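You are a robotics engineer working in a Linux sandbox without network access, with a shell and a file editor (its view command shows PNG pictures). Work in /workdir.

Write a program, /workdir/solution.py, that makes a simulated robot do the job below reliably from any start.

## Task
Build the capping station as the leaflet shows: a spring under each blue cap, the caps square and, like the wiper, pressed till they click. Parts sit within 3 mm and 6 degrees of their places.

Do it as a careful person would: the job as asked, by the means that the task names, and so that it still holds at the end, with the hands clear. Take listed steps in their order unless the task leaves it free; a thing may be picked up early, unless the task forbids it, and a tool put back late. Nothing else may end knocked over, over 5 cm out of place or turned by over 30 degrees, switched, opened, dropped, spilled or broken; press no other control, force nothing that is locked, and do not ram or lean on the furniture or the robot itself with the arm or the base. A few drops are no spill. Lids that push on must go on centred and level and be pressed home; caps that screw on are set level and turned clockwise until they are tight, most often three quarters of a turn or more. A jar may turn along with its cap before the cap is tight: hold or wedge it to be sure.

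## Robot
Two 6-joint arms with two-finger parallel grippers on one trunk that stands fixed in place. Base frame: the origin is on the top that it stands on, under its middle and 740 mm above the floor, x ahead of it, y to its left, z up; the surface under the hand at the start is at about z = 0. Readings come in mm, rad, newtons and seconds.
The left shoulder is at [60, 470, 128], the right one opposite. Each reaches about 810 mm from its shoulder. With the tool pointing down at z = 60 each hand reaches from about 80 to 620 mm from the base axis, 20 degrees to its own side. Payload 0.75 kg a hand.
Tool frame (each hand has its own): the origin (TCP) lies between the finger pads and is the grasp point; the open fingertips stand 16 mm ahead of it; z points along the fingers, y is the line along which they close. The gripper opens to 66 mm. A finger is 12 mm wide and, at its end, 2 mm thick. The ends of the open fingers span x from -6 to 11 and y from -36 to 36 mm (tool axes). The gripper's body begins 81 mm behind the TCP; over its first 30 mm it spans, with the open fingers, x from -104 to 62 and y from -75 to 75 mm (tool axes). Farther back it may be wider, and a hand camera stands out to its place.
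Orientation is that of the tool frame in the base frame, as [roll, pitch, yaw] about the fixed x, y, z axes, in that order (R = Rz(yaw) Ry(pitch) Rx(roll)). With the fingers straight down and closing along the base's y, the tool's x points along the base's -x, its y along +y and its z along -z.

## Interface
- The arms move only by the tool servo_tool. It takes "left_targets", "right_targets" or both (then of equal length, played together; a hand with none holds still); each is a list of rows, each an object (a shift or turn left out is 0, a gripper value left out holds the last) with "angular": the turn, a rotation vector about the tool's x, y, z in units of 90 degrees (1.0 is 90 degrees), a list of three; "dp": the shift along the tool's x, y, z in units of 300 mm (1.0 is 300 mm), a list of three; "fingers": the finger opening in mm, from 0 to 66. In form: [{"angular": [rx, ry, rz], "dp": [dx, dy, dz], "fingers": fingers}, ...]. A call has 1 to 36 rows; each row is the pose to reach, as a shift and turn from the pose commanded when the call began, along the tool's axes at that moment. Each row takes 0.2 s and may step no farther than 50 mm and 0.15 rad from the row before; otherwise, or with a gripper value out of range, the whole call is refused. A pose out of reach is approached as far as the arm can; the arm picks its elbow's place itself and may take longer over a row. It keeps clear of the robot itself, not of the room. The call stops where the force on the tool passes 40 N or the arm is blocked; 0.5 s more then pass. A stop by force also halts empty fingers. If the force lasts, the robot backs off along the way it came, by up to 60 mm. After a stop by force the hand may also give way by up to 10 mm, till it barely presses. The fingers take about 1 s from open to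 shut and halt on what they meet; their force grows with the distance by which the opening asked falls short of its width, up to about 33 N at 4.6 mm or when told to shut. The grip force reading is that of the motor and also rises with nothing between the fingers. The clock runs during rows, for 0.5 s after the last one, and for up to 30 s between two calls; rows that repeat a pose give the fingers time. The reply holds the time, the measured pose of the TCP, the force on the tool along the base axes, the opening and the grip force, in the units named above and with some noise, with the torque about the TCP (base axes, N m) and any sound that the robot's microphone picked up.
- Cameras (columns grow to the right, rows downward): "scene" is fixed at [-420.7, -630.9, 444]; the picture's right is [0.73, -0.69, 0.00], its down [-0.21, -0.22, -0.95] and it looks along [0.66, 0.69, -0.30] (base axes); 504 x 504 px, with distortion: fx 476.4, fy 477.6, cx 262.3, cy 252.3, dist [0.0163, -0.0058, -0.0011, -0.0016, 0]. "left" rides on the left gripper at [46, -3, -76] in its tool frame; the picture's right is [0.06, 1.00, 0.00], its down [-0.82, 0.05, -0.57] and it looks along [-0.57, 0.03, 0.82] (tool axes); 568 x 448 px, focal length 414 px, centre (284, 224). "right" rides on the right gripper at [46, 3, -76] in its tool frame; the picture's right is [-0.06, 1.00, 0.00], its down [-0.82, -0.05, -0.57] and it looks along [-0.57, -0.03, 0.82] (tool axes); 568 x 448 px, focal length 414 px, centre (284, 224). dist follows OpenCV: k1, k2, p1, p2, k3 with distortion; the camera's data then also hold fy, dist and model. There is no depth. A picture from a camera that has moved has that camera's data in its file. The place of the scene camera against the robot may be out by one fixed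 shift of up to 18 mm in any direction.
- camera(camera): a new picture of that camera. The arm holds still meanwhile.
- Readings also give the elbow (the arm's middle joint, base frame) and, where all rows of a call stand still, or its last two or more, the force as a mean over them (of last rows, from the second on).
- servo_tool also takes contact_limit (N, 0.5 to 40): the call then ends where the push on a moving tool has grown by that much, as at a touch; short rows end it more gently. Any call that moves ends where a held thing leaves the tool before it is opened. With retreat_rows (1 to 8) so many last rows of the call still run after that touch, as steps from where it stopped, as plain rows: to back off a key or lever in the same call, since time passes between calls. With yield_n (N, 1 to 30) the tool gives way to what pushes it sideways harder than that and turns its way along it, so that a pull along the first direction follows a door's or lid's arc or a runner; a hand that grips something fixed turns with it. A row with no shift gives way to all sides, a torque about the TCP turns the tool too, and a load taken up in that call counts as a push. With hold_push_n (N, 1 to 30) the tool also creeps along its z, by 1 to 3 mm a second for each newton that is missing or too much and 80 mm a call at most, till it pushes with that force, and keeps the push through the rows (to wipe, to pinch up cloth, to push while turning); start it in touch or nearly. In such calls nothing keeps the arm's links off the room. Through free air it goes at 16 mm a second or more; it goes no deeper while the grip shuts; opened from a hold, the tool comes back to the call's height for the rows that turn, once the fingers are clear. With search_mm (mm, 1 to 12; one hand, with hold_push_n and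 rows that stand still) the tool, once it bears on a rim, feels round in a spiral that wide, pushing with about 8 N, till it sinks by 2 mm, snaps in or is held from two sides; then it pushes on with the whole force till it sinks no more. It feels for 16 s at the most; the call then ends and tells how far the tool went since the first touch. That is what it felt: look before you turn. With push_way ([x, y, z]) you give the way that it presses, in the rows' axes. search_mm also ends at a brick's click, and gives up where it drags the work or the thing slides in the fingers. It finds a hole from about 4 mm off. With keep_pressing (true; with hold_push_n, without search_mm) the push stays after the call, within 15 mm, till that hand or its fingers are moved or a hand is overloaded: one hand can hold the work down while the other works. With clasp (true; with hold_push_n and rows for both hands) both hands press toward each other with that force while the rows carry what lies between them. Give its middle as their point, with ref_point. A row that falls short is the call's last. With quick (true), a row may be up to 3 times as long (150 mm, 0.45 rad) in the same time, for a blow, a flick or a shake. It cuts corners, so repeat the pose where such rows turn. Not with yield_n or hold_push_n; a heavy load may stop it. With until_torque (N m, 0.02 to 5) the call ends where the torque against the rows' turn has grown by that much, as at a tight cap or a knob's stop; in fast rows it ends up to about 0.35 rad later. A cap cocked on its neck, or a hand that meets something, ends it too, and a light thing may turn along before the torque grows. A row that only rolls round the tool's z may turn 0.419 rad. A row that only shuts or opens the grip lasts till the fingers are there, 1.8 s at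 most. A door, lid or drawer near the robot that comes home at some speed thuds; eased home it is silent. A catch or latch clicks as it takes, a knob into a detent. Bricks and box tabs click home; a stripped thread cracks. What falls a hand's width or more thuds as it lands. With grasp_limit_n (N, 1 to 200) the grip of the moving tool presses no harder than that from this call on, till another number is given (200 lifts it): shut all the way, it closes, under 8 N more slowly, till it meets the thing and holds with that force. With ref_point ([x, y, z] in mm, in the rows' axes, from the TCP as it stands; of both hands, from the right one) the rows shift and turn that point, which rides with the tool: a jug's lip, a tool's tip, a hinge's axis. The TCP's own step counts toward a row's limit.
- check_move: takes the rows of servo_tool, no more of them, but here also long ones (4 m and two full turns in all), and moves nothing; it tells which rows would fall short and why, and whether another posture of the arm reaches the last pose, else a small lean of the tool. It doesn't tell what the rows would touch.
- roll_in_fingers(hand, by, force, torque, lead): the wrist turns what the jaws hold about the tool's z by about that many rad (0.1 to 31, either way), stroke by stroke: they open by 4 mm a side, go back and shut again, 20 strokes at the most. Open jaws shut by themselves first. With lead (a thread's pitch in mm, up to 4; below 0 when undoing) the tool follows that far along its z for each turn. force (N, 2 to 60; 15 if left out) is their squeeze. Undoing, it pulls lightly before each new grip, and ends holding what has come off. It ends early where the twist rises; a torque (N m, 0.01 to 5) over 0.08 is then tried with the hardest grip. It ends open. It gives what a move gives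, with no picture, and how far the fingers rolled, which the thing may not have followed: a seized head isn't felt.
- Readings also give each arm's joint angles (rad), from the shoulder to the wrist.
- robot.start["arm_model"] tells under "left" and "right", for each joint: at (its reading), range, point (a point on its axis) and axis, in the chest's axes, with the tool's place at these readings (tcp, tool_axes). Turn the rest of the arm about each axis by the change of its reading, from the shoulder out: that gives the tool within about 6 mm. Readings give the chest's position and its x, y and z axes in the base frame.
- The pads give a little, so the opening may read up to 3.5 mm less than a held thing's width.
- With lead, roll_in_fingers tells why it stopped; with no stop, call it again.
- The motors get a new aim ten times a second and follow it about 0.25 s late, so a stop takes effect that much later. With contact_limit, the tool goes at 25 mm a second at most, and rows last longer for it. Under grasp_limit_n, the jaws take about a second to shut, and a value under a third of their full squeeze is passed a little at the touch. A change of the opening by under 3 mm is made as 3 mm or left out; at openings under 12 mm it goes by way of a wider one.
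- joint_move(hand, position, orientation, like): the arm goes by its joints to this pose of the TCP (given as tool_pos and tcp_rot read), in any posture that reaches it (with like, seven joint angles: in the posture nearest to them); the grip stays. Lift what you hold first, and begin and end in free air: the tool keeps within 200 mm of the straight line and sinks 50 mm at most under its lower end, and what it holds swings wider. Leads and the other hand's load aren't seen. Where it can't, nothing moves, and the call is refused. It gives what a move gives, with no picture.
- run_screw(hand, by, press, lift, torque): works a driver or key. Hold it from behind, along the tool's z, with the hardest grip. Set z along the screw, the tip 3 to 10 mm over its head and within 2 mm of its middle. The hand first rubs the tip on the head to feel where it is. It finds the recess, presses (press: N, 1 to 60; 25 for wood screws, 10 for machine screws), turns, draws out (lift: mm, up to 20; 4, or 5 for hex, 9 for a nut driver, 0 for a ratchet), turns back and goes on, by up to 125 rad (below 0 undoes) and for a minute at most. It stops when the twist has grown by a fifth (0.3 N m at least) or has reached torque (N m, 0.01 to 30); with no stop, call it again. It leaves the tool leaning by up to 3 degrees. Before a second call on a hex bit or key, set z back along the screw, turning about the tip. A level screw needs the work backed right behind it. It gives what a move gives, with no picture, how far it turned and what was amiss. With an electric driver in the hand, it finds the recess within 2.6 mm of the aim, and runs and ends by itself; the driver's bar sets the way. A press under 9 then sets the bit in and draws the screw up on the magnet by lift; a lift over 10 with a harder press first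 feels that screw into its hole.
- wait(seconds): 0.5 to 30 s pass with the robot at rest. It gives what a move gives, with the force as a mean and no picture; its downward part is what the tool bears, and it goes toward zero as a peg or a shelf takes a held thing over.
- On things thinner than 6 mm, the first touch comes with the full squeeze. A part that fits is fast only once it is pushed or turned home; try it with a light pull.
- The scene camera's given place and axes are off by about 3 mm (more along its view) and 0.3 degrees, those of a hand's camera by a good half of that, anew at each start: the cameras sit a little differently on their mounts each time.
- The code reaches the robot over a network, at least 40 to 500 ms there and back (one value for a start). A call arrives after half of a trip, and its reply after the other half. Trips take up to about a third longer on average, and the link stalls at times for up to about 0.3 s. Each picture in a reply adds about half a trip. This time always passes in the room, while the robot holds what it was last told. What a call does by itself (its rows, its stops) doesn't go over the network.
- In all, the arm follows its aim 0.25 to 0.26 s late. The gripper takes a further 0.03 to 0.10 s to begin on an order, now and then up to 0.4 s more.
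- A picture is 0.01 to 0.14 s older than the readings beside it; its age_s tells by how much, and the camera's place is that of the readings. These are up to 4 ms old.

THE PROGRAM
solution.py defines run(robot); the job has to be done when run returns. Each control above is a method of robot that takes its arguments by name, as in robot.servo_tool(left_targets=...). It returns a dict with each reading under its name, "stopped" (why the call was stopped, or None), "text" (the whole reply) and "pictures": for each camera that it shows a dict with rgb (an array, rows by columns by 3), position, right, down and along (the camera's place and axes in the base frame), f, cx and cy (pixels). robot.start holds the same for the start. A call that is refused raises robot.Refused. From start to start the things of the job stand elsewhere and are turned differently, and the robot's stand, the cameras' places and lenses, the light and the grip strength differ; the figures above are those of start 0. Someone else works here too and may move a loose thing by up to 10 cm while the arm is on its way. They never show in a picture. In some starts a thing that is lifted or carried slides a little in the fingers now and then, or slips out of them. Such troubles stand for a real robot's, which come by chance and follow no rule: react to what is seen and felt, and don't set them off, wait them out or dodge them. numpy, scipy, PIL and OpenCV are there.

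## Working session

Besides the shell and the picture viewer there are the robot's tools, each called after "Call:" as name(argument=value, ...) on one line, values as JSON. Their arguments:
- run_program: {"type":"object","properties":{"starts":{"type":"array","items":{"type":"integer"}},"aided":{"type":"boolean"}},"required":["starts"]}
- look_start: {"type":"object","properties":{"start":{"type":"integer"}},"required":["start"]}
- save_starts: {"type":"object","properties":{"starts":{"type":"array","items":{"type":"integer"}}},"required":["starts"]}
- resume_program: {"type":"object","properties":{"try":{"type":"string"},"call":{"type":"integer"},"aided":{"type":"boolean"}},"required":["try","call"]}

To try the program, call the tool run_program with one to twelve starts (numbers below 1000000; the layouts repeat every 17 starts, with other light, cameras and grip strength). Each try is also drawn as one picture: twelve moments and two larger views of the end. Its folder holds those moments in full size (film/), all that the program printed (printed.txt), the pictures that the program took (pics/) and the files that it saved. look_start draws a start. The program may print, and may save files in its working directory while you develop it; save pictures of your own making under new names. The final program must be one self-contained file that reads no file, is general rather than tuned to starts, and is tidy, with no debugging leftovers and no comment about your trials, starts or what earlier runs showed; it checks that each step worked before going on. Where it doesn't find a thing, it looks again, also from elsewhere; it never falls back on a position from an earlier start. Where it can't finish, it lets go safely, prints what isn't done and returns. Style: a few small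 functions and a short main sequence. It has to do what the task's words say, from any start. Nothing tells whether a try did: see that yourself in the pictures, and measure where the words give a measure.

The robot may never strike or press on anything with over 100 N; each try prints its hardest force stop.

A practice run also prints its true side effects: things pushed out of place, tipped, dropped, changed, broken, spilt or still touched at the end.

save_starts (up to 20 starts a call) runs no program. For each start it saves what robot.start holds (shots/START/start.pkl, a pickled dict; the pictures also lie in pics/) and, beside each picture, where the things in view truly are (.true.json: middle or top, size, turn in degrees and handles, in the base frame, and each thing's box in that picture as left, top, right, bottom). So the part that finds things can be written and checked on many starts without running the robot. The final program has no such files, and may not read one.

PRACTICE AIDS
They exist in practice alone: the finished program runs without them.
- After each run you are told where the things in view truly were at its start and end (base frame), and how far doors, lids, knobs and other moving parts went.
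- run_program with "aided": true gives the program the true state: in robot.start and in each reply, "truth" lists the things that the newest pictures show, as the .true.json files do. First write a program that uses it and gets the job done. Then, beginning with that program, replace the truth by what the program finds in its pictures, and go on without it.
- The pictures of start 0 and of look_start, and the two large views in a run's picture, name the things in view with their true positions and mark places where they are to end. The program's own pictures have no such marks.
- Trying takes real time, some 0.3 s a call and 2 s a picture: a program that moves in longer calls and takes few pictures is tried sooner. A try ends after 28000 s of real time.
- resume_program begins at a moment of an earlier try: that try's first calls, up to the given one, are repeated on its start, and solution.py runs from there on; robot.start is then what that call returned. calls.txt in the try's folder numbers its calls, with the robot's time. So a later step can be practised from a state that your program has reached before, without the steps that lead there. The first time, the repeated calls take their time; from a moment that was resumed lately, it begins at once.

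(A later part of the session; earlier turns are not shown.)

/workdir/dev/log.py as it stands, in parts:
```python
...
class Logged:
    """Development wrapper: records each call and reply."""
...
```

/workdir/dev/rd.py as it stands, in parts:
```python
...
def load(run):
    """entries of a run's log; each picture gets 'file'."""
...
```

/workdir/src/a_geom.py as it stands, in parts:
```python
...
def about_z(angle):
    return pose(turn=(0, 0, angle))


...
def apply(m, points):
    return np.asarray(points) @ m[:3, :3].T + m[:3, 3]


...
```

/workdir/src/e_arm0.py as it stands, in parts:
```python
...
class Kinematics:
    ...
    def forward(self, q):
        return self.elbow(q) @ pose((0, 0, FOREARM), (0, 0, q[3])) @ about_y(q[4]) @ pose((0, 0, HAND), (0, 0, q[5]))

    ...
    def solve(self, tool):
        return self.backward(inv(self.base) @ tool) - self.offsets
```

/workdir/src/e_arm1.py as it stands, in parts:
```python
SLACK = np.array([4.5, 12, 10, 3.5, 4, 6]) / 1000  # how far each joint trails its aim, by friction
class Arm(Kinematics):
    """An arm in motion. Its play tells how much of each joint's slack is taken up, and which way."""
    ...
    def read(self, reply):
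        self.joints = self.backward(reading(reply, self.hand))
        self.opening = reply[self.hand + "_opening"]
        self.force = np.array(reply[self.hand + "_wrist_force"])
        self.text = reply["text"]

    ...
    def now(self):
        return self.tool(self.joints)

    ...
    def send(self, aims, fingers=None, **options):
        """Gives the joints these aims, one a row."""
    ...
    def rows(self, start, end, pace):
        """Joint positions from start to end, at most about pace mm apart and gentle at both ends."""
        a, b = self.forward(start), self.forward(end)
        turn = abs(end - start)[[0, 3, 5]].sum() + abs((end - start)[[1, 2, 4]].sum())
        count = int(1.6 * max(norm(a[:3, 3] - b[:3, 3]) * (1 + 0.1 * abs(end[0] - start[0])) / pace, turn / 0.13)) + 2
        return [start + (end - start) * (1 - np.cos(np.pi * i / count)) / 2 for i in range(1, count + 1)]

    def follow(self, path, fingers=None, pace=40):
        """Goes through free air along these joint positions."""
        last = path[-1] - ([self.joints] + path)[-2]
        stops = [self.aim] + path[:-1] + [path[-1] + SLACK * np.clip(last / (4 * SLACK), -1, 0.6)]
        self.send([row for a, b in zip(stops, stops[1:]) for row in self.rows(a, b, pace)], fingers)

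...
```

```bash
cd /workdir && cat dev/log.py dev/aid.py dev/exp7.py dev/exp8.py dev/dv.py dev/rd.py dev/mk.sh dev/p.sh; ls runs
```

```text
import pickle, time
class Logged:
    """Development wrapper: records each call and reply."""
    def __init__(s, robot, name='log.pkl'):
        s._r=robot; s.Refused=robot.Refused; s.start=robot.start; s._f=open(name,'wb'); s._n=0; s.tag=None
        s._put('start',{},robot.start)
    def _put(s,name,kw,rep):
        rep=dict(rep); rep['pictures']={c:{k:v for k,v in p.items() if k!='rgb'} for c,p in rep.get('pictures',{}).items()}
        pickle.dump(dict(n=s._n,name=name,kw=kw,rep=rep,tag=s.tag),s._f); s._f.flush(); s._n+=1
    def note(s,**kw):
        pickle.dump(dict(n=s._n,name='note',kw=kw,rep={'pictures':{}},tag=s.tag),s._f); s._f.flush()
    def __getattr__(s,name):
        fn=getattr(s._r,name)
        def call(**kw):
            rep=fn(**kw); s._last=rep; s._put(name,kw,rep); return rep
        return call
KN={'lift gear':GEAR,'waste ink pad':PAD,'spittoon funnel':FUNNEL,'nozzle wiper':WIPER,'cap sled':SLED,'cap spring':SPRING,'nozzle cap':CAP}
def aided_setup(robot,cls):
    """survey + calibration, or the state saved by an earlier run when resuming"""
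    import os
    np.set_printoptions(precision=2,suppress=True,linewidth=200)
    c=cls(robot); truth={}
    class Spy:
        def __getattr__(s,n): return getattr(robot,n)
        def camera(s,**kw):
            r=robot.camera(**kw)
            for t in r.get('truth',[]): truth[t['name'],tuple(np.round(np.array(t['centre'])/15))]=t
            return r
    for a in c.arms: a.robot=Spy()
    robot.tag='survey'
    for a in c.arms: c.first_look(a)
    for t in truth.values():
        P=pose([*t['centre'][:2],t['foot_top_z'][0]],(0,0,deg(t['yaw'])))
        if 'leaf' in t['name']: c.room.fixtures+=[Thing(Shape([prism([(-97,0),(97,0),(44,265)],-210,210)]),P@about_z(np.pi/2)@pose(turn=(np.pi/2,0,0))),Thing(Shape([box((100,2000),0,900)]),shift(t['centre'][0]+150))]
        elif 'strip' in t['name']: c.room.fixtures.append(Thing(STRIP,P@about_z(np.pi/2)))
        else: c.room.parts.append(Part(KN[t['name']],P@about_z(np.pi/2)))
    c.room.fixtures.append(Thing(Shape([box((3000,100),0,900)]),shift(0,625)))
    robot.tag='plate'
    for a in c.arms: c.calibrate(a)
    return c
def grow(c,seated):
    prisms=list(PLATE.prisms)
    for kind,rel in seated:
        for p in kind.shape.prisms:
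            prisms.append(dict(p,outline=apply(rel,np.c_[p['outline'],0*p['outline'][:,0]])[:,:2],low=p['low']+rel[2,3],high=p['high']+rel[2,3]))
    c.room.plate=Thing(Shape(prisms,2.5),c.calibration.plate)
def T(m): return twist(m)*(1,1,1,57,57,57)
def run(robot):
    robot=Logged(robot); c=aided_setup(robot,Hands); seated=[]
    for kind,seat in STEPS:
      robot.tag=kind.name; print('=====',kind.name)
      try:
        plans=[]; goal=c.room.plate.pose@seat
        for part in c.room.parts:
            if part.kind is not kind: continue
            for g in sorted(c.grasps(part,[0]),key=lambda g:g.cost)[:6]:
                if abs(g.grip[2,2])<.9: continue
                for turn in kind.turns[::2 if kind.round else 1]:
                    tool=goal@turn@inv(g.grip); s=strain(g.arm,tool)
                    if s<np.inf:
                        gap=c.fits(g.arm,tool,[g.width,g.width+8],part)
                        if gap>.5: plans.append((g.cost+s+3/gap-(g.width>20),part,g,turn,gap))
        if not plans: print('no plan'); continue
        cost,part,g,turn,gap=min(plans,key=lambda p:p[0]); arm=g.arm; print(arm.hand,part.pose[:3,3],cost,g.width,g.opening,gap)
        c.pick(part,g)
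        c.move(arm,arm.solve(shift(z=kind.depth+22)@goal@turn@inv(part.grip)))
        for attempt in range(1):
            view=arm.look()
            found,m=fit(kind.shape,view.tool@part.grip,[view],(1.5,1.5,1,.01,.01,.03),(12,6,3)); grip=inv(view.tool)@found
            print('   in hand',round(m,2),T(grip@inv(part.grip)),grip[:3,3]); part.grip=grip; part.pose=found
            st,m=fit(c.room.plate.shape,c.room.plate.pose,[view],(.7,.7,.7,.003,.003,.004),(6,3),[part]); print('   station',round(m,2),T(inv(c.room.plate.pose)@st),len(visible_edges(view,c.room.plate.shape,st,[part])[0]))
            goal=st@seat
            if kind.round: turn=about_z(yaw_of(inv(goal)@found))
            tool=goal@turn@inv(grip); rel=lambda:T(inv(goal)@arm.now@grip@inv(turn))
            arm.settle(shift(z=kind.depth+3)@tool,grip[:3,3],.35); print('   above',rel(),arm.force)
            arm.glide(shift(z=kind.depth-3.5)@tool,1.5); print('   entry',rel(),arm.force)
            if rel()[2]>kind.depth-2:
                arm.look()
                arm.send([arm.aim]*3,hold_push_n=28 if kind.clicks else 8,search_mm=4); print('   search',rel(),arm.force,arm.text); arm.aim=arm.joints
            else:
                for k in range(8):
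                    z=rel()[2]; arm.glide(shift(z=-4)@arm.now,2); print('   down',rel(),arm.force, 'click' in arm.text)
                    if z-rel()[2]<1.5: break
                if kind.clicks:
                    arm.send([arm.aim]*15,hold_push_n=28); print('   push',rel(),arm.force,arm.text)
        arm.look()
        arm.send([arm.joints]); arm.fingers(g.width+9); arm.held=None; print('   released',rel())
        arm.glide(shift(z=45)@arm.now,5); arm.fingers(66)
        view=arm.look(); c.room.parts.remove(part)
        st,m=fit(c.room.plate.shape,c.room.plate.pose,[view],(.7,.7,.7,.003,.003,.004),(6,3),[Thing(kind.shape,goal)])
        found,m2=fit(kind.shape,st@seat@turn,[view],(1,1,2,.02,.02,.05),(12,6,3),[c.room.plate]); print('   check',round(m,2),round(m2,2),T(inv(st@seat@turn)@found),[t for t in robot._last.get('truth',[]) if KN.get(t['name']) is kind and norm(t['centre']-goal[:3,3])<25])
        seated.append((kind,seat)); grow(c,seated)
      except Trouble as e:
        print('TROUBLE',e,arm.text); break
def run(robot):
    robot=Logged(robot); c=aided_setup(robot,Hands); rng=np.random.default_rng(0); robot.tag='test'
    for arm in c.arms:
        print(arm.hand); spot=apply(c.room.plate.pose,(14,-44,10))
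        for k in range(4):
            tool=pinching(spot+(0,0,70)+rng.uniform(-20,20,3),np.pi/2*(1 if k%2 else -1) if arm.hand=='x' else -arm.side*np.pi/2+rng.uniform(-1,1),0)
            c.move(arm,arm.solve(shift(z=25)@tool),0); print('  moved',apply(arm.now,PINCH)-apply(shift(z=25)@tool,PINCH),(arm.aim-arm.joints)*1000)
            arm.settle(tool,PINCH,0); p0=apply(arm.now,PINCH); out=[]
            for i in range(4):
                if k%2: arm.glide(shift(z=-2.5)@arm.now,1.3)
                else: arm.send([arm.aim+[0,.0025,0,0,0,0],arm.aim+[0,.005,0,0,0,0]])
                out.append(apply(about_z(-arm.joints[0]),apply(arm.now,PINCH)-p0))
            print('  down','glide' if k%2 else 'j2',np.ravel(out))
        tool=pinching(spot+(0,0,12),-arm.side*np.pi/2,0); c.move(arm,arm.solve(shift(z=25)@tool),0); arm.settle(tool,PINCH,1)
        def show(t): print('  ',t,'F',apply(about_z(-arm.joints[0]),arm.force),'p',apply(about_z(-arm.joints[0]),apply(arm.now,(3.3,0,17.3))-spot),'dq',(arm.joints-q0)*1000,'lag',(arm.aim-arm.joints)*1000)
        q0=arm.joints; show('free')
        for i in range(3): arm.glide(shift(z=-3)@arm.now,1.3); show('down')
        q0=arm.joints; a0=arm.aim; print(np.degrees(q0))
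        for name,d in(('j2',[0,1,0,0,0,0]),('j2+.5j3',[0,1,.5,0,0,0]),('j2+j3',[0,1,1,0,0,0])):
            for n in(.007,.014,.021):
                try: arm.send([a0+n*np.array(d)]*2); show(name)
                except Trouble as e: print(e)
            arm.send([a0]*2); show('back')
        arm.glide(shift(z=40)@arm.now,5); show('up')
"""dev helpers: load src as one module, rebuild views from logs, draw."""
import sys,glob,types,numpy as np,cv2,pickle
sys.path.insert(0,'/workdir/dev'); import rd
from PIL import Image
np.set_printoptions(precision=2,suppress=True,linewidth=200)
S=types.ModuleType('S'); sys.modules['S']=S
for f in sorted(glob.glob('/workdir/src/*.py')): exec(compile(open(f).read(),f,'exec'),S.__dict__)
globals().update({k:v for k,v in S.__dict__.items() if not k.startswith('__')})
def views(run,want=None,arms=None):
    L=rd.load(run); st=L[0]['rep']; arms=arms or {h:S.Kinematics(st,h) for h in('left','right')}; out=[]; last=st
    for e in L[1:]:
        if 'clock' in e['rep']: last=e['rep']
        for cam,p in e['rep']['pictures'].items():
            if cam=='scene' or 'file' not in p or (want and not want(e)): continue
            a=arms[cam]; a.joints=a.backward(S.reading(last,cam)); a.opening=last[cam+'_opening']
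            v=S.View(a,rd.rgb(p)); v.tag=e['tag']; v.truth=e['rep'].get('truth'); v.file=p['file']; v.n=e['n']; out.append(v)
    return arms,out
def draw(view,items,s=3,crop=None,others=(),flip=True,gamma=.7,text=None):
    im=cv2.resize((255*(view.rgb/255.)**gamma).astype(np.uint8),None,fx=s,fy=s,interpolation=cv2.INTER_CUBIC); c=None
    for k,(shape,place) in enumerate(items):
        P,uv,nrm=S.visible_edges(view,shape,place,others if k==0 else [])
        if c is None: c=view.pixels(S.apply(place,shape.corners.mean(0))[None])[0]
        for p,n in zip(uv,nrm):
            t=n[::-1]*(1,-1)*.8; a=((p+.5-t)*s-.5)*16; b=((p+.5+t)*s-.5)*16
            cv2.line(im,tuple(a.astype(int)),tuple(b.astype(int)),[(0,255,0),(255,0,255),(0,255,255),(255,255,0)][k%4],1,cv2.LINE_AA,4)
    if crop:
        c=(c*s).astype(int); x0=int(np.clip(c[0]-crop//2,0,im.shape[1]-crop)); y0=int(np.clip(c[1]-crop//2,0,im.shape[0]-crop)); im=im[y0:y0+crop,x0:x0+crop]
    im=np.ascontiguousarray(im[::-1,::-1] if flip else im)
    if text: cv2.putText(im,text,(3,14),0,.45,(255,255,0),1,cv2.LINE_AA)
    return im
def sheet(ims,cols,out='/workdir/tmp/a.png'):
    ims=list(ims)
    while len(ims)%cols: ims.append(0*ims[0])
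    Image.fromarray(np.vstack([np.hstack(ims[i:i+cols]) for i in range(0,len(ims),cols)])).save(out)
def true_pose(t): 
    return S.pose([*t['centre'][:2],t['foot_top_z'][0]],(0,0,np.radians(t.get('yaw',t.get('turn',t.get('yaw_deg',0))))))
def calibrated(run,want=None,redo=False):
    """views of a run with the arms calibrated offline (cached)"""
    import os
    arms,V=views(run); f=f'/workdir/tmp/cal_{run}.pkl'
    if redo or not os.path.exists(f):
        c=S.Cell.__new__(S.Cell); c.arms=list(arms.values()); c.room=S.Room(c.arms); c.calibration=S.Calibration(c.arms)
        for a in c.arms:
            c.sweep=lambda arm,e:[v for v in V if v.tag=='survey' and v.arm is arm]; a.opening=c.sweep(a,0)[0].opening; c.first_look(a)
        c.sight_plate([v for v in V if v.tag=='plate'])
        pickle.dump(dict(plate=c.calibration.plate,sight=[(a.hand,q,m) for a,q,m in c.calibration.sightings],**{h:{k:getattr(a,k) for k in('base','offsets','mount','given_mount','tint')} for h,a in arms.items()}),open(f,'wb'))
    K=pickle.load(open(f,'rb'))
    for h,a in arms.items(): a.__dict__.update(K[h])
    return arms,[v for v in V if not want or want(v)],K
RUNS=['010_start17']+[f'011_start{s}' for s in(18,20,24,27,29,31)]
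def truth_of(v):
    """the truth entry that a close-up was aimed at (None if it was moved)"""
    for t in v.truth:
        if t['name']==v.tag[0] and list(t['centre'])==list(v.tag[1]): return t
KN={'lift gear':S.GEAR,'waste ink pad':S.PAD,'spittoon funnel':S.FUNNEL,'nozzle wiper':S.WIPER,'cap sled':S.SLED,'cap spring':S.SPRING,'nozzle cap':S.CAP}
SH={**{k:v.shape for k,v in KN.items()},'peg strip':S.STRIP}
def scatter(x,y,c=None,title='',size=(270,200),xr=None,yr=None):
    w,h=size; im=np.full((h,w,3),255,np.uint8); x=np.asarray(x,float); y=np.asarray(y,float); xr=xr or (x.min(),x.max()+1e-9); yr=yr or (y.min(),y.max()+1e-9)
    X=lambda v:int(25+(v-xr[0])/(xr[1]-xr[0])*(w-32)); Y=lambda v:int(h-16-(v-yr[0])/(yr[1]-yr[0])*(h-34))
    for v in np.linspace(*yr,5): cv2.line(im,(25,Y(v)),(w,Y(v)),(215,)*3); cv2.putText(im,f'{v:.3g}',(0,Y(v)+3),0,.3,(0,0,0))
    for v in np.linspace(*xr,5): cv2.line(im,(X(v),14),(X(v),h-14),(215,)*3); cv2.putText(im,f'{v:.3g}',(X(v)-14,h-3),0,.3,(0,0,0))
    for i in range(len(x)):
        col=(0,0,0) if c is None else c[i] if np.ndim(c[i]) else (int(128+127*c[i]),int(200*(1-abs(c[i]))),int(128-127*c[i])); cv2.circle(im,(X(x[i]),Y(y[i])),2,tuple(map(int,col)),-1)
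    cv2.putText(im,title,(30,11),0,.4,(0,0,0)); return im
import pickle, glob, numpy as np, re
from PIL import Image
def load(run):
    """entries of a run's log; each picture gets 'file'."""
    d=run if '/' in run else glob.glob(f'/workdir/runs/{run}*')[0]
    out=[]
    with open(d+'/log.pkl','rb') as f:
        while True:
            try: out.append(pickle.load(f))
            except Exception: break
    for cam in ('left','right','scene'):
        files=sorted(glob.glob(f'{d}/pics/*_{cam}.png'),key=lambda s:int(s.split('/')[-1].split('_')[0]))
        ps=[e['rep']['pictures'][cam] for e in out if cam in e['rep']['pictures']]
        if len(ps)!=len(files): files=files[len(files)-len(ps):] if len(files)>len(ps) and not CUT else files
        for p,f in zip(ps,files): p['file']=f
    return out
CUT=True
def shots(run):
    """(tag, cam, picture, last readings, truth)"""
    res=[]; last=None
    for e in load(run):
        if 'clock' in e['rep']: last=e['rep']
        for cam,p in e['rep']['pictures'].items():
            if 'file' in p: res.append(dict(tag=e['tag'],cam=cam,pic=p,last=last,truth=e['rep'].get('truth'),n=e['n']))
    return res
def rgb(p): return np.array(Image.open(p['file']).convert('RGB'))
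#!/bin/bash
# mk.sh files... -> solution.py
cd /workdir; cat "$@" > solution.py; python -m py_compile solution.py && wc -l solution.py
#!/bin/bash
# printed output of a run without the long reply texts
grep -vE '^(left_|right_|chest |left joints|right joints)' /workdir/runs/$1*/printed.txt | cut -c1-${2:-220}
002_start1
003_start0
004_start0
005_start0
006_start0
008_start0
009_start0
010_start17
011_start18
011_start20
011_start24
011_start27
011_start29
011_start31
012_start17
013_start17
```

View /workdir/start0/pics/000_scene.png

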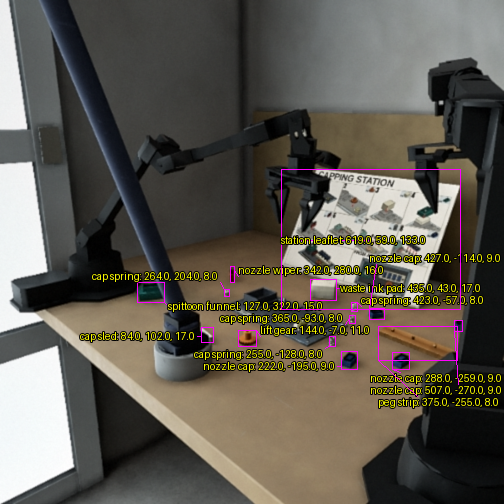

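```bash
cd /workdir && dev/p.sh 013 200 | head -120; ls runs/012_start17 runs/012_start17/pics | head -80; ls tmp | head -80
```

```text
left
  moved [ -1.64   1.5  -11.98] [ -2.15  -7.11 -23.92  -5.33   4.2    8.85]
   settle [ 0.47  1.6  -1.64] [1.23 2.95 0.14 2.01 4.85 0.76] [  5.62 -10.06  -4.06  -0.34  -0.65   8.09]
   settle [ 0.19  0.16 -0.02] [ 0.06 -2.87  5.34  0.99 -4.88  1.64] [ 5.56 -7.18 -9.41 -1.33  4.23  6.45]
   settle [-0.34  0.55 -0.5 ] [-0.01  1.72 -1.48 -0.37  4.21  1.62] [ 5.59 -9.72 -6.4  -0.68 -1.37  5.3 ]
   settle [ 0.23 -0.79  1.58] [-1.27 -3.15  0.52  2.74 -3.42  2.83] [ 6.86 -5.81 -7.57 -3.59  3.92  3.19]
   settle [-0.52  2.82 -3.85] [ 2.33  5.08  3.67 -2.71  7.21 -2.27] [  3.83 -12.61 -10.96   0.62  -5.15   7.  ]
   settle [ 0.43 -0.47  1.12] [ 1.31 -3.06  1.86 -2.45 -4.11 -0.95] [  3.96  -6.42 -10.57   1.4    3.4    6.55]
  down j2 [ -0.83   0.54  -2.82  -1.95   0.82  -6.18  -1.48   1.16  -8.85  -3.57   0.55 -13.97]
  moved [ -1.57   2.88 -15.7 ] [  2.64 -33.25 -11.62   0.8    5.75  -3.02]
   settle [ 1.16 -2.51  1.92] [ -0.08   2.53 -10.99  -0.35  -1.05   2.79] [  2.72 -11.78  -0.63   1.15  -1.2    6.19]
   settle [-1.47 -0.62  1.7 ] [-4.06 -5.62  4.23  2.64 -3.2   0.53] [ 6.78 -6.16 -4.86 -1.49  2.    5.66]
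   settle [-0.65  0.81 -1.5 ] [ -0.24  -5.49  14.77  -0.44 -11.01  -0.82] [  5.85  -2.28 -18.42  -0.29  12.1    6.63]
   settle [1.04 0.82 1.63] [ 2.26 -1.4  -2.93  0.51  4.84  2.69] [ 3.49 -3.31 -8.93 -0.99  2.37  3.58]
   settle [ 0.02 -0.84 -0.57] [ -0.51   6.88 -10.31  -0.47   6.76  -0.07] [  5.23 -10.96  -0.22  -0.25  -1.76   5.12]
   settle [ 0.54  0.39 -0.31] [ 1.41 -2.79  5.99 -0.46 -5.79  1.55] [  3.51  -3.93 -12.56  -0.07   8.2    3.53]
  down glide [-0.46  0.02 -0.39  0.25 -0.17 -3.21  0.58 -0.23 -3.43  0.91 -0.08 -4.86]
  moved [ -1.05   2.62 -14.06] [ -3.85 -30.54 -24.85  -1.66   6.34   9.51]
   settle [ 0.18 -0.67  0.09] [ 0.44 -1.19  1.78 -1.71 -5.05  0.68] [ 4.72 -5.34 -6.62  0.05  3.39  8.84]
   settle [-0.21 -0.32  0.93] [-0.5   0.2  -3.47 -0.28  3.01 -0.61] [ 5.22 -5.54 -3.15  0.33  0.38  9.45]
   settle [-0.18  0.34 -1.21] [-0.93  1.78  0.98  2.21  0.4  -0.98] [ 6.01 -7.26 -5.12 -1.95  0.84 10.26]
   settle [-0.26 -0.3  -0.23] [-1.8   0.92 -0.83  2.72  0.05 -2.06] [ 7.4  -7.39 -3.86 -3.69  0.97 11.88]
   settle [ 0.1  -0.89  0.2 ] [-0.25 -1.04  1.15 -0.77 -5.06  6.85] [ 6.67 -5.85 -5.47 -1.44  6.05  3.91]
   settle [ 0.26 -0.2   0.52] [ 0.86  1.57 -4.51 -1.42  3.47 -1.11] [ 5.65 -8.06 -0.25 -0.49 -0.53  9.23]
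  down j2 [ -0.88   0.11  -2.28  -3.62   0.65  -8.74  -2.67   0.94 -10.25  -2.4    1.13 -13.62]
  moved [  0.39   2.02 -12.33] [ -4.41 -13.31 -13.    -0.01  -1.1   -2.47]
   settle [-0.38  0.86 -2.09] [ 0.44 -0.04  7.08 -1.14 -2.06  6.24] [  4.14 -13.27  -0.09   1.12  -7.04   3.3 ]
   settle [-0.45  1.17 -1.16] [-0.53 -3.6  10.66  1.84 -3.39 -3.65] [  4.68  -9.68 -10.74  -0.71  -3.64   6.95]
   settle [ 0.87 -1.87  0.97] [  0.4   -5.42   6.89  -1.15 -15.13   3.86] [  4.12  -5.28 -14.59   0.96  10.51   2.04]
   settle [-0.99 -0.06  1.9 ] [-0.04 -7.58  7.8  -4.24 -4.13  1.32] [  4.34  -0.11 -19.32   4.69   7.93   2.44]
   settle [-0.98  0.34 -2.83] [-2.08  8.03 -5.54  1.98  7.02 -3.46] [  6.4  -12.28  -9.53   0.39  -1.35   6.62]
   settle [ 0.71  0.59 -2.15] [ 0.97  6.63 -5.19  1.64  4.64 -0.47] [  4.15 -13.96  -7.75  -0.02  -1.67   4.96]
  down glide [ 1.37 -0.57 -0.98  1.35 -0.56 -4.88  1.8  -0.56 -5.08  1.66 -0.37 -7.58]
   settle [ 1.01 -1.14  2.7 ] [ 1.26 -2.18 -5.26 -1.09  1.15 -4.59] [ 5.05 -7.19 -3.58 -0.17  2.58  7.96]
   settle [-0.75  1.07 -2.76] [-0.63  5.13  0.07  0.4   3.45  4.25] [  5.68 -12.32  -3.65  -0.57  -0.87   3.7 ]
   settle [-0.27 -0.52  0.91] [-0.5  -4.03  4.29 -0.91 -5.44 -1.03] [ 6.   -6.82 -7.91  0.46  5.56  5.95]
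   free F [0.31 0.41 1.4 ] p [ 0.38 -0.47  7.61] dq [0. 0. 0. 0. 0. 0.] lag [ 6.   -6.82 -7.91  0.46  5.56  5.95]
   down F [1.38 0.11 1.4 ] p [ 0.12 -0.46  4.53] dq [-0.29  3.75  3.64  0.72 -5.55 -0.16] lag [ 1.73 -7.46 -7.01 -3.78  3.46  0.17]
   down F [ 0.82 -1.29  1.3 ] p [ 0.3  -0.34  3.42] dq [ 0.12  4.92  5.28  0.21 -9.21  1.57] lag [ 1.32 -5.44 -4.26 -3.27 -0.47 -1.58]
   down F [ 1.39 -0.11  0.8 ] p [ 0.83 -0.48 -0.09] dq [ -0.55   8.44  10.82   1.25 -21.03  -0.83] lag [ 1.98 -5.73 -5.46 -4.31  3.78  0.83]
[-64.25  43.15  61.57  -3.14  73.2   23.27]
   j2 F [1.25 0.29 7.2 ] p [ 0.32 -0.28 -1.48] dq [ 0.81  1.8   1.45 -1.18 -0.58  1.25] lag [ 1.18 -0.54 -6.91 -3.14  4.36 -0.42]
   j2 F [-1.43  0.03  8.8 ] p [ 0.37 -0.41 -1.48] dq [ 0.56  1.99  1.1  -1.17 -0.43  0.99] lag [ 1.42  6.27 -6.55 -3.15  4.21 -0.16]
   j2 F [-3.94  0.13  9.7 ] p [ 0.3  -0.41 -1.56] dq [ 0.82  4.99 -4.18 -1.81  5.4   1.2 ] lag [ 1.16 10.28 -1.28 -2.5  -1.63 -0.37]
   back F [-0.81  0.17  2.6 ] p [ 0.34 -0.32 -1.46] dq [ 0.99  5.06 -4.65 -1.81  5.82  1.34] lag [  1.   -10.79  -0.8   -2.5   -2.04  -0.51]
   j2+.5j3 F [2.46 0.03 9.7 ] p [ 0.32 -0.35 -1.57] dq [ 1.67  5.82 -5.66 -3.74  6.9   2.56] lag [ 0.31 -4.55  3.71 -0.57 -3.13 -1.72]
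   j2+.5j3 F [ 2.96 -0.54 12.4 ] p [ 0.37 -0.34 -1.58] dq [ 1.27  3.67 -1.66 -2.67  2.4   2.03] lag [ 0.71  4.59  3.2  -1.64  1.38 -1.2 ]
   j2+.5j3 F [-0.89 -0.01 12.1 ] p [ 0.33 -0.43 -1.58] dq [ 1.1   3.49 -1.33 -2.67  2.23  1.88] lag [ 0.88 11.77  6.37 -1.64  1.54 -1.04]
   back F [-1.15 -0.78  2.6 ] p [ 0.28 -0.3  -1.48] dq [ 1.35  3.19 -1.11 -2.68  2.33  2.12] lag [ 0.63 -8.93 -4.34 -1.63  1.44 -1.29]
   j2+j3 F [-0.62 -0.37  7.3 ] p [ 0.37 -0.34 -1.48] dq [ 1.27  3.56 -1.8  -2.67  2.65  2.02] lag [ 0.71 -2.3   3.35 -1.64  1.13 -1.19]
   j2+j3 F [ 5.94  0.34 12.  ] p [ 0.35 -0.46 -1.51] dq [ 1.38  1.89  1.37 -3.53 -0.68  2.54] lag [ 0.6   6.37  7.17 -0.78  4.46 -1.71]
   j2+j3 F [ 4.95  0.82 15.1 ] p [ 0.35 -0.46 -1.61] dq [ 1.38  2.    1.52 -3.53 -0.93  2.56] lag [ 0.6  13.26 14.03 -0.78  4.71 -1.73]
   back F [-5.81 -0.08  1.  ] p [-1.52 -0.93 -1.63] dq [ 0.87  3.49 -1.07 -4.56 10.37  1.91] lag [ 1.11 -9.23 -4.39  0.25 -6.59 -1.08]
   up F [ 0.14 -0.62 -2.6 ] p [-7.23 -0.53 20.  ] dq [  1.81  -7.21 -54.22  -4.93 111.97   2.46] lag [  1.09 -38.03 -20.4    1.11   5.47  -3.99]
right
  moved [  0.94  -1.07 -10.7 ] [  5.46  -9.94 -16.63   1.1    4.4   -3.27]
   settle [-1.61 -2.27  0.31] [ 2.07 -4.34  6.58 -3.61  5.77  5.12] [ 3.39 -5.6  -3.21  4.7  -1.38  3.61]
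   settle [ 0.03  0.15 -0.87] [-1.9  -0.06  3.1   4.95 -4.6  -0.18] [ 5.29 -5.54 -6.31 -0.25  3.22  3.8 ]
   settle [ 0.81 -0.82  0.34] [-1.01 -2.14  2.58 -2.83 -1.15  1.03] [ 5.76 -3.42 -8.    4.    3.06  2.71]
   settle [ 0.38 -1.19 -1.58] [-1.18 -0.62  6.49 -1.34 -4.01  0.08] [  6.49  -3.75 -13.34   4.08   6.56   3.09]
   settle [-0.1   1.12 -0.31] [  0.29   6.63 -10.49   2.31   7.18  -1.81] [  5.55 -10.71   0.69   1.04  -2.81   4.94]
   settle [ 0.66 -0.23  0.19] [-0.98  0.21 -0.97 -0.92  0.64  0.84] [ 6.72 -6.84 -4.8   3.38  0.97  2.99]
  down j2 [ -0.6    0.69  -3.66  -1.45   0.78  -7.53  -0.93   0.78  -8.04  -2.04   0.93 -11.41]
  moved [  0.25  -2.42 -13.63] [  4.8  -37.77   1.46   0.52   1.01  -9.37]
   settle [1.21 0.82 2.12] [-2.38 -6.53  3.51  2.02 -9.31 -7.54] [ 7.18 -7.24 -2.05  1.03  2.32 10.17]
   settle [-1.35 -0.64 -0.34] [ 0.9  -2.96  6.02  2.41 -1.92  2.7 ] [ 6.28 -4.28 -8.07 -1.38  4.24  7.47]
   settle [ 0.5  -0.16 -0.62] [-0.32  4.31 -4.94 -1.78  5.3   1.48] [ 6.85 -9.44 -1.41  1.09 -1.61  6.76]
   settle [-0.18 -0.73 -0.93] [ 0.    4.54 -4.23 -0.71  8.2  -1.36] [  6.71 -12.06   0.63   1.01  -7.45   8.78]
   settle [-0.65 -0.06  0.28] [  2.61  -6.86  10.29  -3.36 -10.75   1.51] [  4.1   -2.72 -11.97   3.98   7.77   6.53]
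   settle [ 0.2  -0.74  0.05] [-0.87  0.23 -0.51 -0.44  3.38  1.37] [ 6.58 -7.18 -5.13  2.35 -2.22  6.08]
  down glide [  0.13   0.11  -1.92   0.92   0.14  -3.93   0.75   0.32  -7.33   0.98   0.18 -10.94]
  moved [ -0.86  -1.71 -10.69] [ -4.27  -8.56 -19.53  -1.35   4.61  -7.76]
   settle [ 0.77  0.12 -2.36] [-0.59  6.17 -2.41 -1.41 -0.16  3.95] [  5.32 -14.73   2.88   2.69  -3.22   0.29]
   settle [-0.32 -0.73  1.23] [-1.1  -7.5   8.48  2.29 -5.4  -9.64] [ 6.42 -7.22 -5.6   0.4   2.18  9.93]
   settle [-0.29 -1.54 -1.55] [-0.53  0.53  4.39 -0.88  1.64  3.78] [ 6.64 -9.89 -7.57  1.94 -1.01  3.4 ]
   settle [ 0.65 -0.    1.73] [-1.97 -5.11  2.81  1.88 -4.14 -2.06] [ 8.37 -4.55 -8.43 -0.34  3.86  7.14]
   settle [-0.77  1.05 -0.21] [ 1.33 -0.63  1.7   2.43 -4.66 -0.34] [ 5.97 -6.71 -8.6  -1.74  6.26  6.36]
   settle [-0.22  0.84  0.98] [ 1.34  0.35 -3.92 -0.46  1.57  6.71] [ 5.45 -7.44 -3.63  0.22  1.83 -0.56]
  down j2 [ -0.87   0.28  -3.15  -1.42   0.08  -6.72  -2.64   0.04  -8.88  -2.9    0.07 -12.02]
  moved [ -1.89  -1.27 -11.2 ] [ -3.08 -12.24 -14.43   0.41  -0.23   1.92]
   settle [ 1.11 -1.17 -1.41] [ -1.12  -6.2   15.46  -4.33 -15.09  -7.99] [ 5.52 -6.04 -9.89  4.73  6.86  9.91]
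   settle [-1.49 -0.86 -1.98] [-0.24  6.91 -5.08  4.9  11.67  8.85] [  5.76 -12.94  -4.81  -0.17  -4.81   1.06]
   settle [0.94 0.81 1.45] [-2.19 -3.49  1.13  3.18 -6.11 -6.23] [ 7.88 -7.48 -7.39 -1.95  4.64  9.82]
   settle [0.8  1.02 1.65] [ 1.46 -1.34 -3.32 -4.73 -1.77 -2.51] [ 5.44 -7.69 -3.56  4.19  3.7   9.57]
   settle [-0.41 -0.88 -2.  ] [-0.53  4.56 -1.02  1.13  4.95  2.25] [  6.77 -12.98  -4.36   0.48  -2.22   5.94]
   settle [-0.01 -0.23  1.54] [ 1.11 -5.95  5.03 -3.27 -4.    3.59] [  5.34  -4.23 -10.01   4.45   4.83   3.74]
  down glide [ -1.     0.2   -2.43  -0.52  -0.07  -4.23   0.71   0.38  -7.61   0.28   0.03 -10.  ]
   settle [0.93 0.31 0.46] [-0.16 -1.02  0.18 -3.13 -3.12  5.22] [ 6.87 -5.7  -7.65  0.79  6.63  4.56]
   settle [ 0.11 -0.73 -0.89] [ 0.61  1.27  0.92 -3.63  0.8   0.49] [ 6.26 -6.97 -8.57  4.41  5.83  4.07]
   free F [-2.45 -1.16  1.3 ] p [-0.59 -0.47  5.81] dq [0. 0. 0. 0. 0. 0.] lag [ 6.26 -6.97 -8.57  4.41  5.83  4.07]
   down F [ 0.83 -0.45  0.9 ] p [-0.53 -0.14  3.59] dq [ 0.21  5.08 -1.2   1.23 -1.22 -0.5 ] lag [ 1.8  -8.23 -3.56 -0.24 -0.59 -1.45]
   down F [-0.12 -0.19  1.6 ] p [-0.56  0.16  0.86] dq [  0.37   7.02   5.01   2.54 -11.37  -0.11] lag [ 1.64 -6.3  -6.04 -1.54  1.97 -1.88]
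   down F [-1.07 -0.14  7.2 ] p [-0.89 -0.   -1.91] dq [  0.37  10.91   7.9    2.   -16.29  -0.56] lag [ 1.64 -6.26 -5.31 -0.99 -0.66 -1.47]
[ 60.49  35.56  75.1    7.98  68.53 -25.08]
   j2 F [-3.24 -0.57  8.9 ] p [-0.94  0.09 -2.01] dq [ 0.17 -0.04  0.43  0.02 -0.41  0.11] lag [ 1.47  0.78 -5.74 -1.01 -0.26 -1.58]
   j2 F [-4.37 -0.4  11.6 ] p [-0.85  0.14 -2.01] dq [ 0.27  0.26 -0.11  0.01 -0.19  0.25] lag [ 1.37  7.48 -5.21 -1.   -0.48 -1.71]
   j2 F [-4.71  0.21 13.  ] p [-0.86  0.09 -1.98] dq [ 0.56  1.48 -2.39 -0.96  2.63  1.25] lag [ 1.07 13.26 -2.93 -0.03 -3.29 -2.72]
   back F [-1.17  0.03  4.4 ] p [-0.9  -0.05 -1.88] dq [ 0.29  1.22 -2.28 -0.96  2.81  1.01] lag [ 1.34 -7.48 -3.03 -0.03 -3.47 -2.47]
   j2+.5j3 F [ 0.02 -0.45 11.2 ] p [-0.86  0.09 -1.98] dq [ 0.56  1.48 -2.39 -0.96  2.63  1.25] lag [ 1.07 -0.74  0.57 -0.03 -3.29 -2.72]
   j2+.5j3 F [-3.75 -0.28 12.1 ] p [-0.85  0.14 -2.01] dq [ 0.27  0.26 -0.11  0.01 -0.19  0.25] lag [ 1.37  7.48  1.79 -1.   -0.48 -1.71]
   j2+.5j3 F [-5.19 -0.17 15.6 ] p [-0.91  0.17 -2.08] dq [ 0.73  1.53 -2.12 -0.93  2.42  0.38] lag [ 0.91 13.21  7.3  -0.06 -3.08 -1.84]
   back F [-1.33 -0.29  4.1 ] p [-0.9  -0.05 -1.88] dq [ 0.29  1.31 -2.44 -0.96  3.01  0.02] lag [ 1.35 -7.57 -2.88 -0.03 -3.67 -1.48]
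   j2+j3 F [-1.02 -0.23  9.  ] p [-0.86  0.09 -1.98] dq [ 0.56  1.57 -2.54 -0.95  2.83  0.26] lag [ 1.08 -0.83  4.23 -0.04 -3.49 -1.73]
   j2+j3 F [-0.99  0.13 12.5 ] p [-0.87  0.13 -2.11] dq [ 0.46 -2.31  4.83 -0.46 -6.11 -0.04] lag [ 1.18 10.04  3.86 -0.54  5.44 -1.43]
   j2+j3 F [ 2.88 -0.21 18.1 ] p [-0.8   0.15 -2.1 ] dq [  0.9   -4.09   7.97  -1.43 -10.15   0.37] lag [ 0.74 18.83  7.72  0.44  9.49 -1.83]
   back F [-3.82  0.25  3.7 ] p [-0.92 -0.05 -1.88] dq [ 0.48 -1.48  2.54 -1.44 -2.86  0.76] lag [ 1.15 -4.78 -7.85  0.45  2.2  -2.23]
   up F [ 1.22  0.69 -1.7 ] p [-7.62 -0.8  21.73] dq [ -1.22 -20.15 -46.14  -1.37 108.43   2.55] lag [ -0.67 -35.55 -17.31  -0.71   3.49  -3.4 ]
runs/012_start17:
calls.txt
film
film.png
log.pkl
pics
printed.txt
solution.py

runs/012_start17/pics:
000_left.json
000_left.png
000_right.json
000_right.png
000_scene.json
000_scene.png
004_left.json
004_left.png
006_left.json
006_left.png
009_left.json
009_left.png
011_left.json
011_left.png
014_left.json
014_left.png
016_left.json
016_left.png
018_left.json
018_left.png
023_right.json
023_right.png
025_right.json
025_right.png
028_right.json
028_right.png
030_right.json
030_right.png
033_right.json
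033_right.png
035_right.json
035_right.png
037_right.json
037_right.png
042_left.json
042_left.png
045_left.json
045_left.png
048_left.json
048_left.png
050_left.json
050_left.png
055_left.json
055_left.png
058_left.json
058_left.png
061_left.json
061_left.png
064_left.json
064_left.png
068_right.json
068_right.png
071_right.json
071_right.png
073_right.json
073_right.png
076_right.json
076_right.png
079_right.json
079_right.png
082_right.json
082_right.png
084_right.json
084_right.png
087_right.json
087_right.png
089_right.json
089_right.png
097_right.json
097_right.png
a.png
b.png
cal0.py
cal_010_start17.pkl
cal_011_start18.pkl
cal_011_start20.pkl
cal_011_start24.pkl
cal_011_start27.pkl
cal_011_start29.pkl
cal_011_start31.pkl
closeups.pkl
crops.py
lefts0.png
lefts1.png
list.py
log.pkl
mock.py
mont.py
oldcal
plate.pkl
scenes0.png
scenes1.png
scenes2.png
st.py
t1.py
t10.py
t11.py
t12.py
t13.py
t14.py
t15.py
t16.py
t17.py
t18.py
t19.py
t2.py
t20.py
t3.py
t4.py
t5.py
t6.py
t7.py
t8.py
t9.py
truecams.pkl
```

```bash
cd /workdir && cat > dev/exp9.py <<'EOF'
def run(robot):
    np.set_printoptions(precision=2,suppress=True,linewidth=200)
    robot=Logged(robot); arm=Arm(robot,'left')
    tool=arm.now.copy(); tool[2,3]=120
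    goal=arm.solve(tool); arm.follow([goal]); aim=arm.aim.copy()
    way=np.array([1,1,1,1,-1,1]); back=aim-way*(2.5*SLACK+.004)
    def show(t):
        q=np.array(robot._last['left_joint angles'])[[0,1,3,4,5,6]]
        print(t,apply(about_z(-aim[0]),arm.now[:3,3]-tool[:3,3]),(arm.aim-arm.joints)*1000,q*1000)
    for k in range(5): arm.send([aim]*2); show('still')
    for k in range(8): arm.send(arm.rows(arm.aim,back,12)+[back]+list(np.linspace(back,aim,8)[1:])); show('A')
    for k in range(6): arm.send(arm.rows(arm.aim,back,12)+[back]+list(np.linspace(back,aim,8)[1:])+[aim]*8); show('B')
    for k in range(6): arm.send(arm.rows(arm.aim,back,12)+[back]+list(np.linspace(back,aim,28)[1:])); show('C')
    for k in range(6): arm.send([back]*3+[aim]); show('D')
    def jm(q):
        m=arm.forward(q); arm.read(robot.joint_move(hand='left',position=list(m[:3,3]),orientation=list(Rotation.from_matrix(m[:3,:3]).as_euler('xyz'))))
    for k in range(6): jm(back); jm(aim); show('J')
EOF
dev/mk.sh src/*.py dev/log.py dev/exp9.py
```

```text
855 solution.py
```

Call:
run_program(starts=[0])

```text
start 0: the program ran to its end; ended at 127 s after 45 calls; force stops 0; side effects: none; picture: runs/014_start0/film.png
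truly, at the start (base frame, mm): lift gear middle [144.0, -7.0, 11.0], turned -115.0 degrees; waste ink pad middle [435.0, 43.0, 17.0], turned -146.0 degrees; spittoon funnel middle [127.0, 322.0, 15.0], turned 64.0 degrees; cap sled middle [84.0, 102.0, 17.0], turned -99.0 degrees; cap spring middle [264.0, 204.0, 8.0], turned 101.0 degrees; cap spring middle [255.0, -128.0, 8.0], turned -20.0 degrees; cap spring middle [423.0, -57.0, 8.0], turned 28.0 degrees; cap spring middle [365.0, -93.0, 8.0], turned 170.0 degrees; nozzle wiper middle [342.0, 280.0, 16.0], turned 140.0 degrees; nozzle cap middle [288.0, -259.0, 9.0], turned 89.0 degrees; nozzle cap middle [427.0, -114.0, 9.0], turned 60.0 degrees; nozzle cap middle [507.0, -270.0, 9.0], turned 34.0 degrees; nozzle cap middle [222.0, -195.0, 9.0], turned -78.0 degrees; peg strip middle [375.0, -255.0, 8.0], turned -90.0 degrees; station leaflet middle [619.0, 59.0, 133.0], turned -87.0 degrees
truly, at the end (base frame, mm): lift gear middle [144.0, -7.0, 11.0], turned -115.0 degrees; waste ink pad middle [435.0, 43.0, 17.0], turned -146.0 degrees; spittoon funnel middle [127.0, 322.0, 15.0], turned 64.0 degrees; cap sled middle [84.0, 102.0, 17.0], turned -99.0 degrees; cap spring middle [264.0, 204.0, 8.0], turned 101.0 degrees; cap spring middle [255.0, -128.0, 8.0], turned -20.0 degrees; cap spring middle [423.0, -57.0, 8.0], turned 28.0 degrees; cap spring middle [365.0, -93.0, 8.0], turned 170.0 degrees; nozzle wiper middle [342.0, 280.0, 16.0], turned 140.0 degrees; nozzle cap middle [288.0, -259.0, 9.0], turned 89.0 degrees; nozzle cap middle [427.0, -114.0, 9.0], turned 60.0 degrees; nozzle cap middle [507.0, -270.0, 9.0], turned 34.0 degrees; nozzle cap middle [222.0, -195.0, 9.0], turned -78.0 degrees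; peg strip middle [375.0, -255.0, 8.0], turned -90.0 degrees; station leaflet middle [619.0, 59.0, 133.0], turned -87.0 degrees
00. 1047.    7. 1531. 1107.]
A [-1.24 -3.18 -1.6 ] [  5.72 -11.42  -0.49   1.3   -3.     9.6 ] [1117.  609. 1037.    2. 1541. 1110.]
B [-0.66 -2.24 -1.6 ] [ 2.36 -8.83 -4.83  5.17  4.56  6.07] [1114.  604. 1044.    7. 1531. 1105.]
B [-2.9  -2.92 -4.1 ] [  5.93 -14.03  -4.64  -0.49  -6.52   8.72] [1117.  609. 1044.    2. 1543. 1110.]
B [-1.73 -2.6  -2.3 ] [  3.8  -13.39   0.46   3.32  -6.45   4.46] [1115.  609. 1038.    3. 1543. 1107.]
B [-0.62 -2.37 -1.3 ] [ 4.89 -9.34 -2.95 -0.62  2.74  6.98] [1115.  606. 1040.    0. 1536. 1107.]
B [-0.88 -2.69 -0.4 ] [ 2.93 -7.89 -2.47  5.97  0.8   3.59] [1114.  604. 1040.    7. 1536. 1105.]
B [-1.11 -2.24 -1.1 ] [ 2.38 -8.68 -3.49  5.14  0.83  5.06] [1114.  606. 1040.    7. 1536. 1107.]
C [-1.33 -3.58 -1.5 ] [ 6.9  -8.67 -4.84  0.32  1.29  7.88] [1117.  606. 1042.    2. 1536. 1110.]
C [-1.24 -3.4  -1.3 ] [ 4.81 -8.98 -3.65  4.75  0.41  6.5 ] [1115.  606. 1042.    7. 1538. 1107.]
C [-1.29 -3.05 -1.2 ] [ 4.12 -8.74 -3.74  4.72  0.25  5.82] [1115.  606. 1042.    5. 1538. 1107.]
C [-1.64 -3.54 -2.  ] [ 6.47 -9.81 -4.61  1.2  -0.48  7.35] [1117.  606. 1042.    3. 1538. 1108.]
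C [-1.24 -3.4  -1.  ] [ 5.52 -8.11 -4.13  2.95  0.91  6.34] [1117.  604. 1042.    5. 1536. 1108.]
C [-1.69 -2.51 -1.3 ] [ 2.75 -7.39 -6.42  5.56  1.13  4.37] [1114.  604. 1044.    7. 1538. 1107.]
D [-1.24 -4.07  0.3 ] [ 7.66 -5.77 -3.77  0.83  0.45  9.66] [1119.  602. 1042.    2. 1538. 1110.]
D [-1.64 -3.99  1.  ] [ 5.79 -1.84 -8.19  5.19  3.17  6.54] [1117.  599. 1044.    5. 1536. 1108.]
D [-1.69 -2.73  0.5 ] [ 5.06 -5.65 -3.37  0.77 -2.31  8.03] [1115.  600. 1042.    2. 1539. 1108.]
D [-1.64 -2.64  0.3 ] [  3.17  -2.01 -10.24   5.17   5.39   5.91] [1114.  599. 1049.    7. 1532. 1108.]
D [-1.2 -2.2  0.5] [ 3.99 -7.78  0.31  0.81 -3.87  8.96] [1115.  604. 1037.    2. 1541. 1110.]
D [-1.6  -2.56  0.9 ] [ 2.58 -3.6  -5.52  6.22  0.43 -1.76] [1114.  600. 1042.    5. 1539. 1101.]
J [-0.89 -2.46  0.3 ] [ 3.57 -8.45  0.83  3.2  -2.84  1.41] [1114.  604. 1037.    3. 1541. 1103.]
J [-1.33 -2.69  0.5 ] [ 3.61 -4.87 -4.67  4.25  0.88  5.4 ] [1114.  602. 1042.    5. 1536. 1105.]
J [-0.53 -2.64  0.  ] [ 3.15 -6.97 -2.66  5.16  2.77  5.91] [1114.  602. 1042.    5. 1534. 1108.]
J [-1.06 -2.82 -0.3 ] [ 5.02 -7.85 -2.21  1.29 -0.38  9.97] [1115.  604. 1040.    2. 1538. 1110.]
J [-1.33 -2.91  0.3 ] [ 4.04 -4.94 -5.21  4.27  1.5   5.83] [1115.  602. 1042.    5. 1536. 1107.]
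J [-0.66 -2.69  0.  ] [ 3.96 -9.52  1.68  3.33 -2.61  4.79] [1115.  606. 1038.    5. 1538. 1107.]
```

```bash
cd /workdir && dev/p.sh 014 200 | head -14; python - <<'EOF'
import sys; sys.path.insert(0,'dev')
import rd, numpy as np
L=rd.load('014')
for e in L[8:16]: r=e['rep']; print(r['clock'],r['left_tool_pos'],r['left_tcp_rot'],r['left_joint angles'],r['left_elbow'])
print(L[8]['rep']['text'])
EOF
```

```text
still [ -1.74  -0.14 -13.7 ] [  0.66 -30.6   -8.23  -0.99   4.69   0.28] [1112.  627. 1047.    2. 1531. 1101.]
still [ -1.74  -0.14 -13.6 ] [  0.66 -30.56  -7.97  -0.99   4.39   0.28] [1112.  625. 1047.    2. 1531. 1101.]
still [ -1.88  -0.19 -13.5 ] [  0.75 -29.93  -8.73  -0.98   4.52   0.37] [1112.  625. 1049.    2. 1531. 1101.]
still [ -1.97  -0.14 -13.4 ] [  0.67 -29.5   -9.15  -0.99   4.51   0.29] [1112.  625. 1049.    2. 1531. 1101.]
still [ -1.97  -0.14 -13.3 ] [  0.67 -29.46  -8.89  -0.99   4.21   0.29] [1112.  625. 1049.    2. 1531. 1101.]
A [-2.27 -2.33 -3.3 ] [  3.98 -12.55  -4.39   1.53  -3.79   4.72] [1115.  609. 1040.    2. 1541. 1107.]
A [-1.91 -2.51 -2.6 ] [  4.97 -11.15  -4.39  -0.11  -2.06   7.89] [1115.  609. 1040.    2. 1541. 1108.]
A [-1.33 -2.69 -0.3 ] [ 3.59 -5.12 -6.91  4.29  3.37  6.37] [1115.  602. 1044.    5. 1534. 1108.]
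A [-1.64 -3.09 -0.8 ] [ 4.54 -8.61 -2.67  3.89 -2.73  7.27] [1115.  606. 1038.    3. 1541. 1108.]
A [-1.91 -2.74 -1.7 ] [ 4.89 -8.51 -5.87  1.22 -0.53  7.77] [1115.  606. 1042.    2. 1539. 1108.]
A [-0.71 -2.78  0.4 ] [ 3.59 -2.95 -8.2   4.73  7.86  6.41] [1114.  599. 1045.    7. 1529. 1107.]
A [-1.24 -2.73 -0.2 ] [ 2.99 -4.31 -7.95  6.05  4.95  5.67] [1114.  600. 1047.    7. 1531. 1107.]
A [-1.24 -3.18 -1.6 ] [  5.72 -11.42  -0.49   1.3   -3.     9.6 ] [1117.  609. 1037.    2. 1541. 1110.]
B [-0.66 -2.24 -1.6 ] [ 2.36 -8.83 -4.83  5.17  4.56  6.07] [1114.  604. 1044.    7. 1531. 1105.]
11.2 [284.0, 12.4, 116.7] [3.098, -0.024, 3.134] [1.115, 0.609, 0.0, 1.04, 0.002, 1.541, 1.107] [157.0, 272.1, 339.9]
14.5 [284.0, 12.0, 117.4] [3.1, -0.021, 3.136] [1.115, 0.609, 0.0, 1.04, 0.002, 1.541, 1.108] [157.0, 272.1, 339.9]
17.8 [284.1, 11.4, 119.7] [3.11, -0.021, 3.136] [1.115, 0.602, 0.0, 1.044, 0.005, 1.534, 1.108] [156.0, 274.0, 341.8]
21.0 [283.6, 11.5, 119.2] [3.105, -0.023, 3.136] [1.115, 0.606, 0.0, 1.038, 0.003, 1.541, 1.108] [156.9, 273.0, 340.9]
24.3 [283.8, 11.9, 118.3] [3.103, -0.021, 3.136] [1.115, 0.606, 0.0, 1.042, 0.002, 1.539, 1.108] [156.9, 273.0, 340.9]
27.6 [284.3, 10.8, 120.4] [3.115, -0.019, 3.136] [1.114, 0.599, 0.0, 1.045, 0.007, 1.529, 1.107] [156.1, 274.1, 342.0]
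30.9 [284.1, 11.3, 119.8] [3.112, -0.022, 3.136] [1.114, 0.6, 0.0, 1.047, 0.007, 1.531, 1.107] [156.1, 274.1, 342.0]
34.2 [283.7, 11.1, 118.4] [3.103, -0.021, 3.137] [1.117, 0.609, 0.0, 1.037, 0.002, 1.541, 1.11] [157.0, 272.2, 340.0]
clock: 11.2
left_tool_pos: [284.0, 12.4, 116.7]
left_tcp_rot: [3.098, -0.024, 3.134]
left_wrist_force: [-1.7, 2.8, -0.5]
left_moment: [-0.04, 0.04, 0.04]
left_opening: 65.9
left_finger_force: 0.0
left_joint angles: [1.115, 0.609, 0.0, 1.04, 0.002, 1.541, 1.107]
left_elbow: [157.0, 272.1, 339.9]
right_tool_pos: [332.5, -299.0, 292.6]
right_tcp_rot: [-3.137, -0.014, -3.138]
right_wrist_force: [0.7, 0.4, -0.1]
right_moment: [0.02, 0.02, 0.01]
right_opening: 65.9
right_finger_force: 0.1
right_joint angles: [0.559, -0.094, 0.0, 1.464, 0.003, 1.787, 0.555]
right_elbow: [86.1, -453.9, 432.1]
left joints allow a turn about the tool's z of: [4.014, -1.92]
chest position: [0.1, 0.1, 127.9]
chest axes: [[1.0, 0.0, 0.0], [0.0, 1.0, 0.0], [0.0, 0.0, 1.0]]
```

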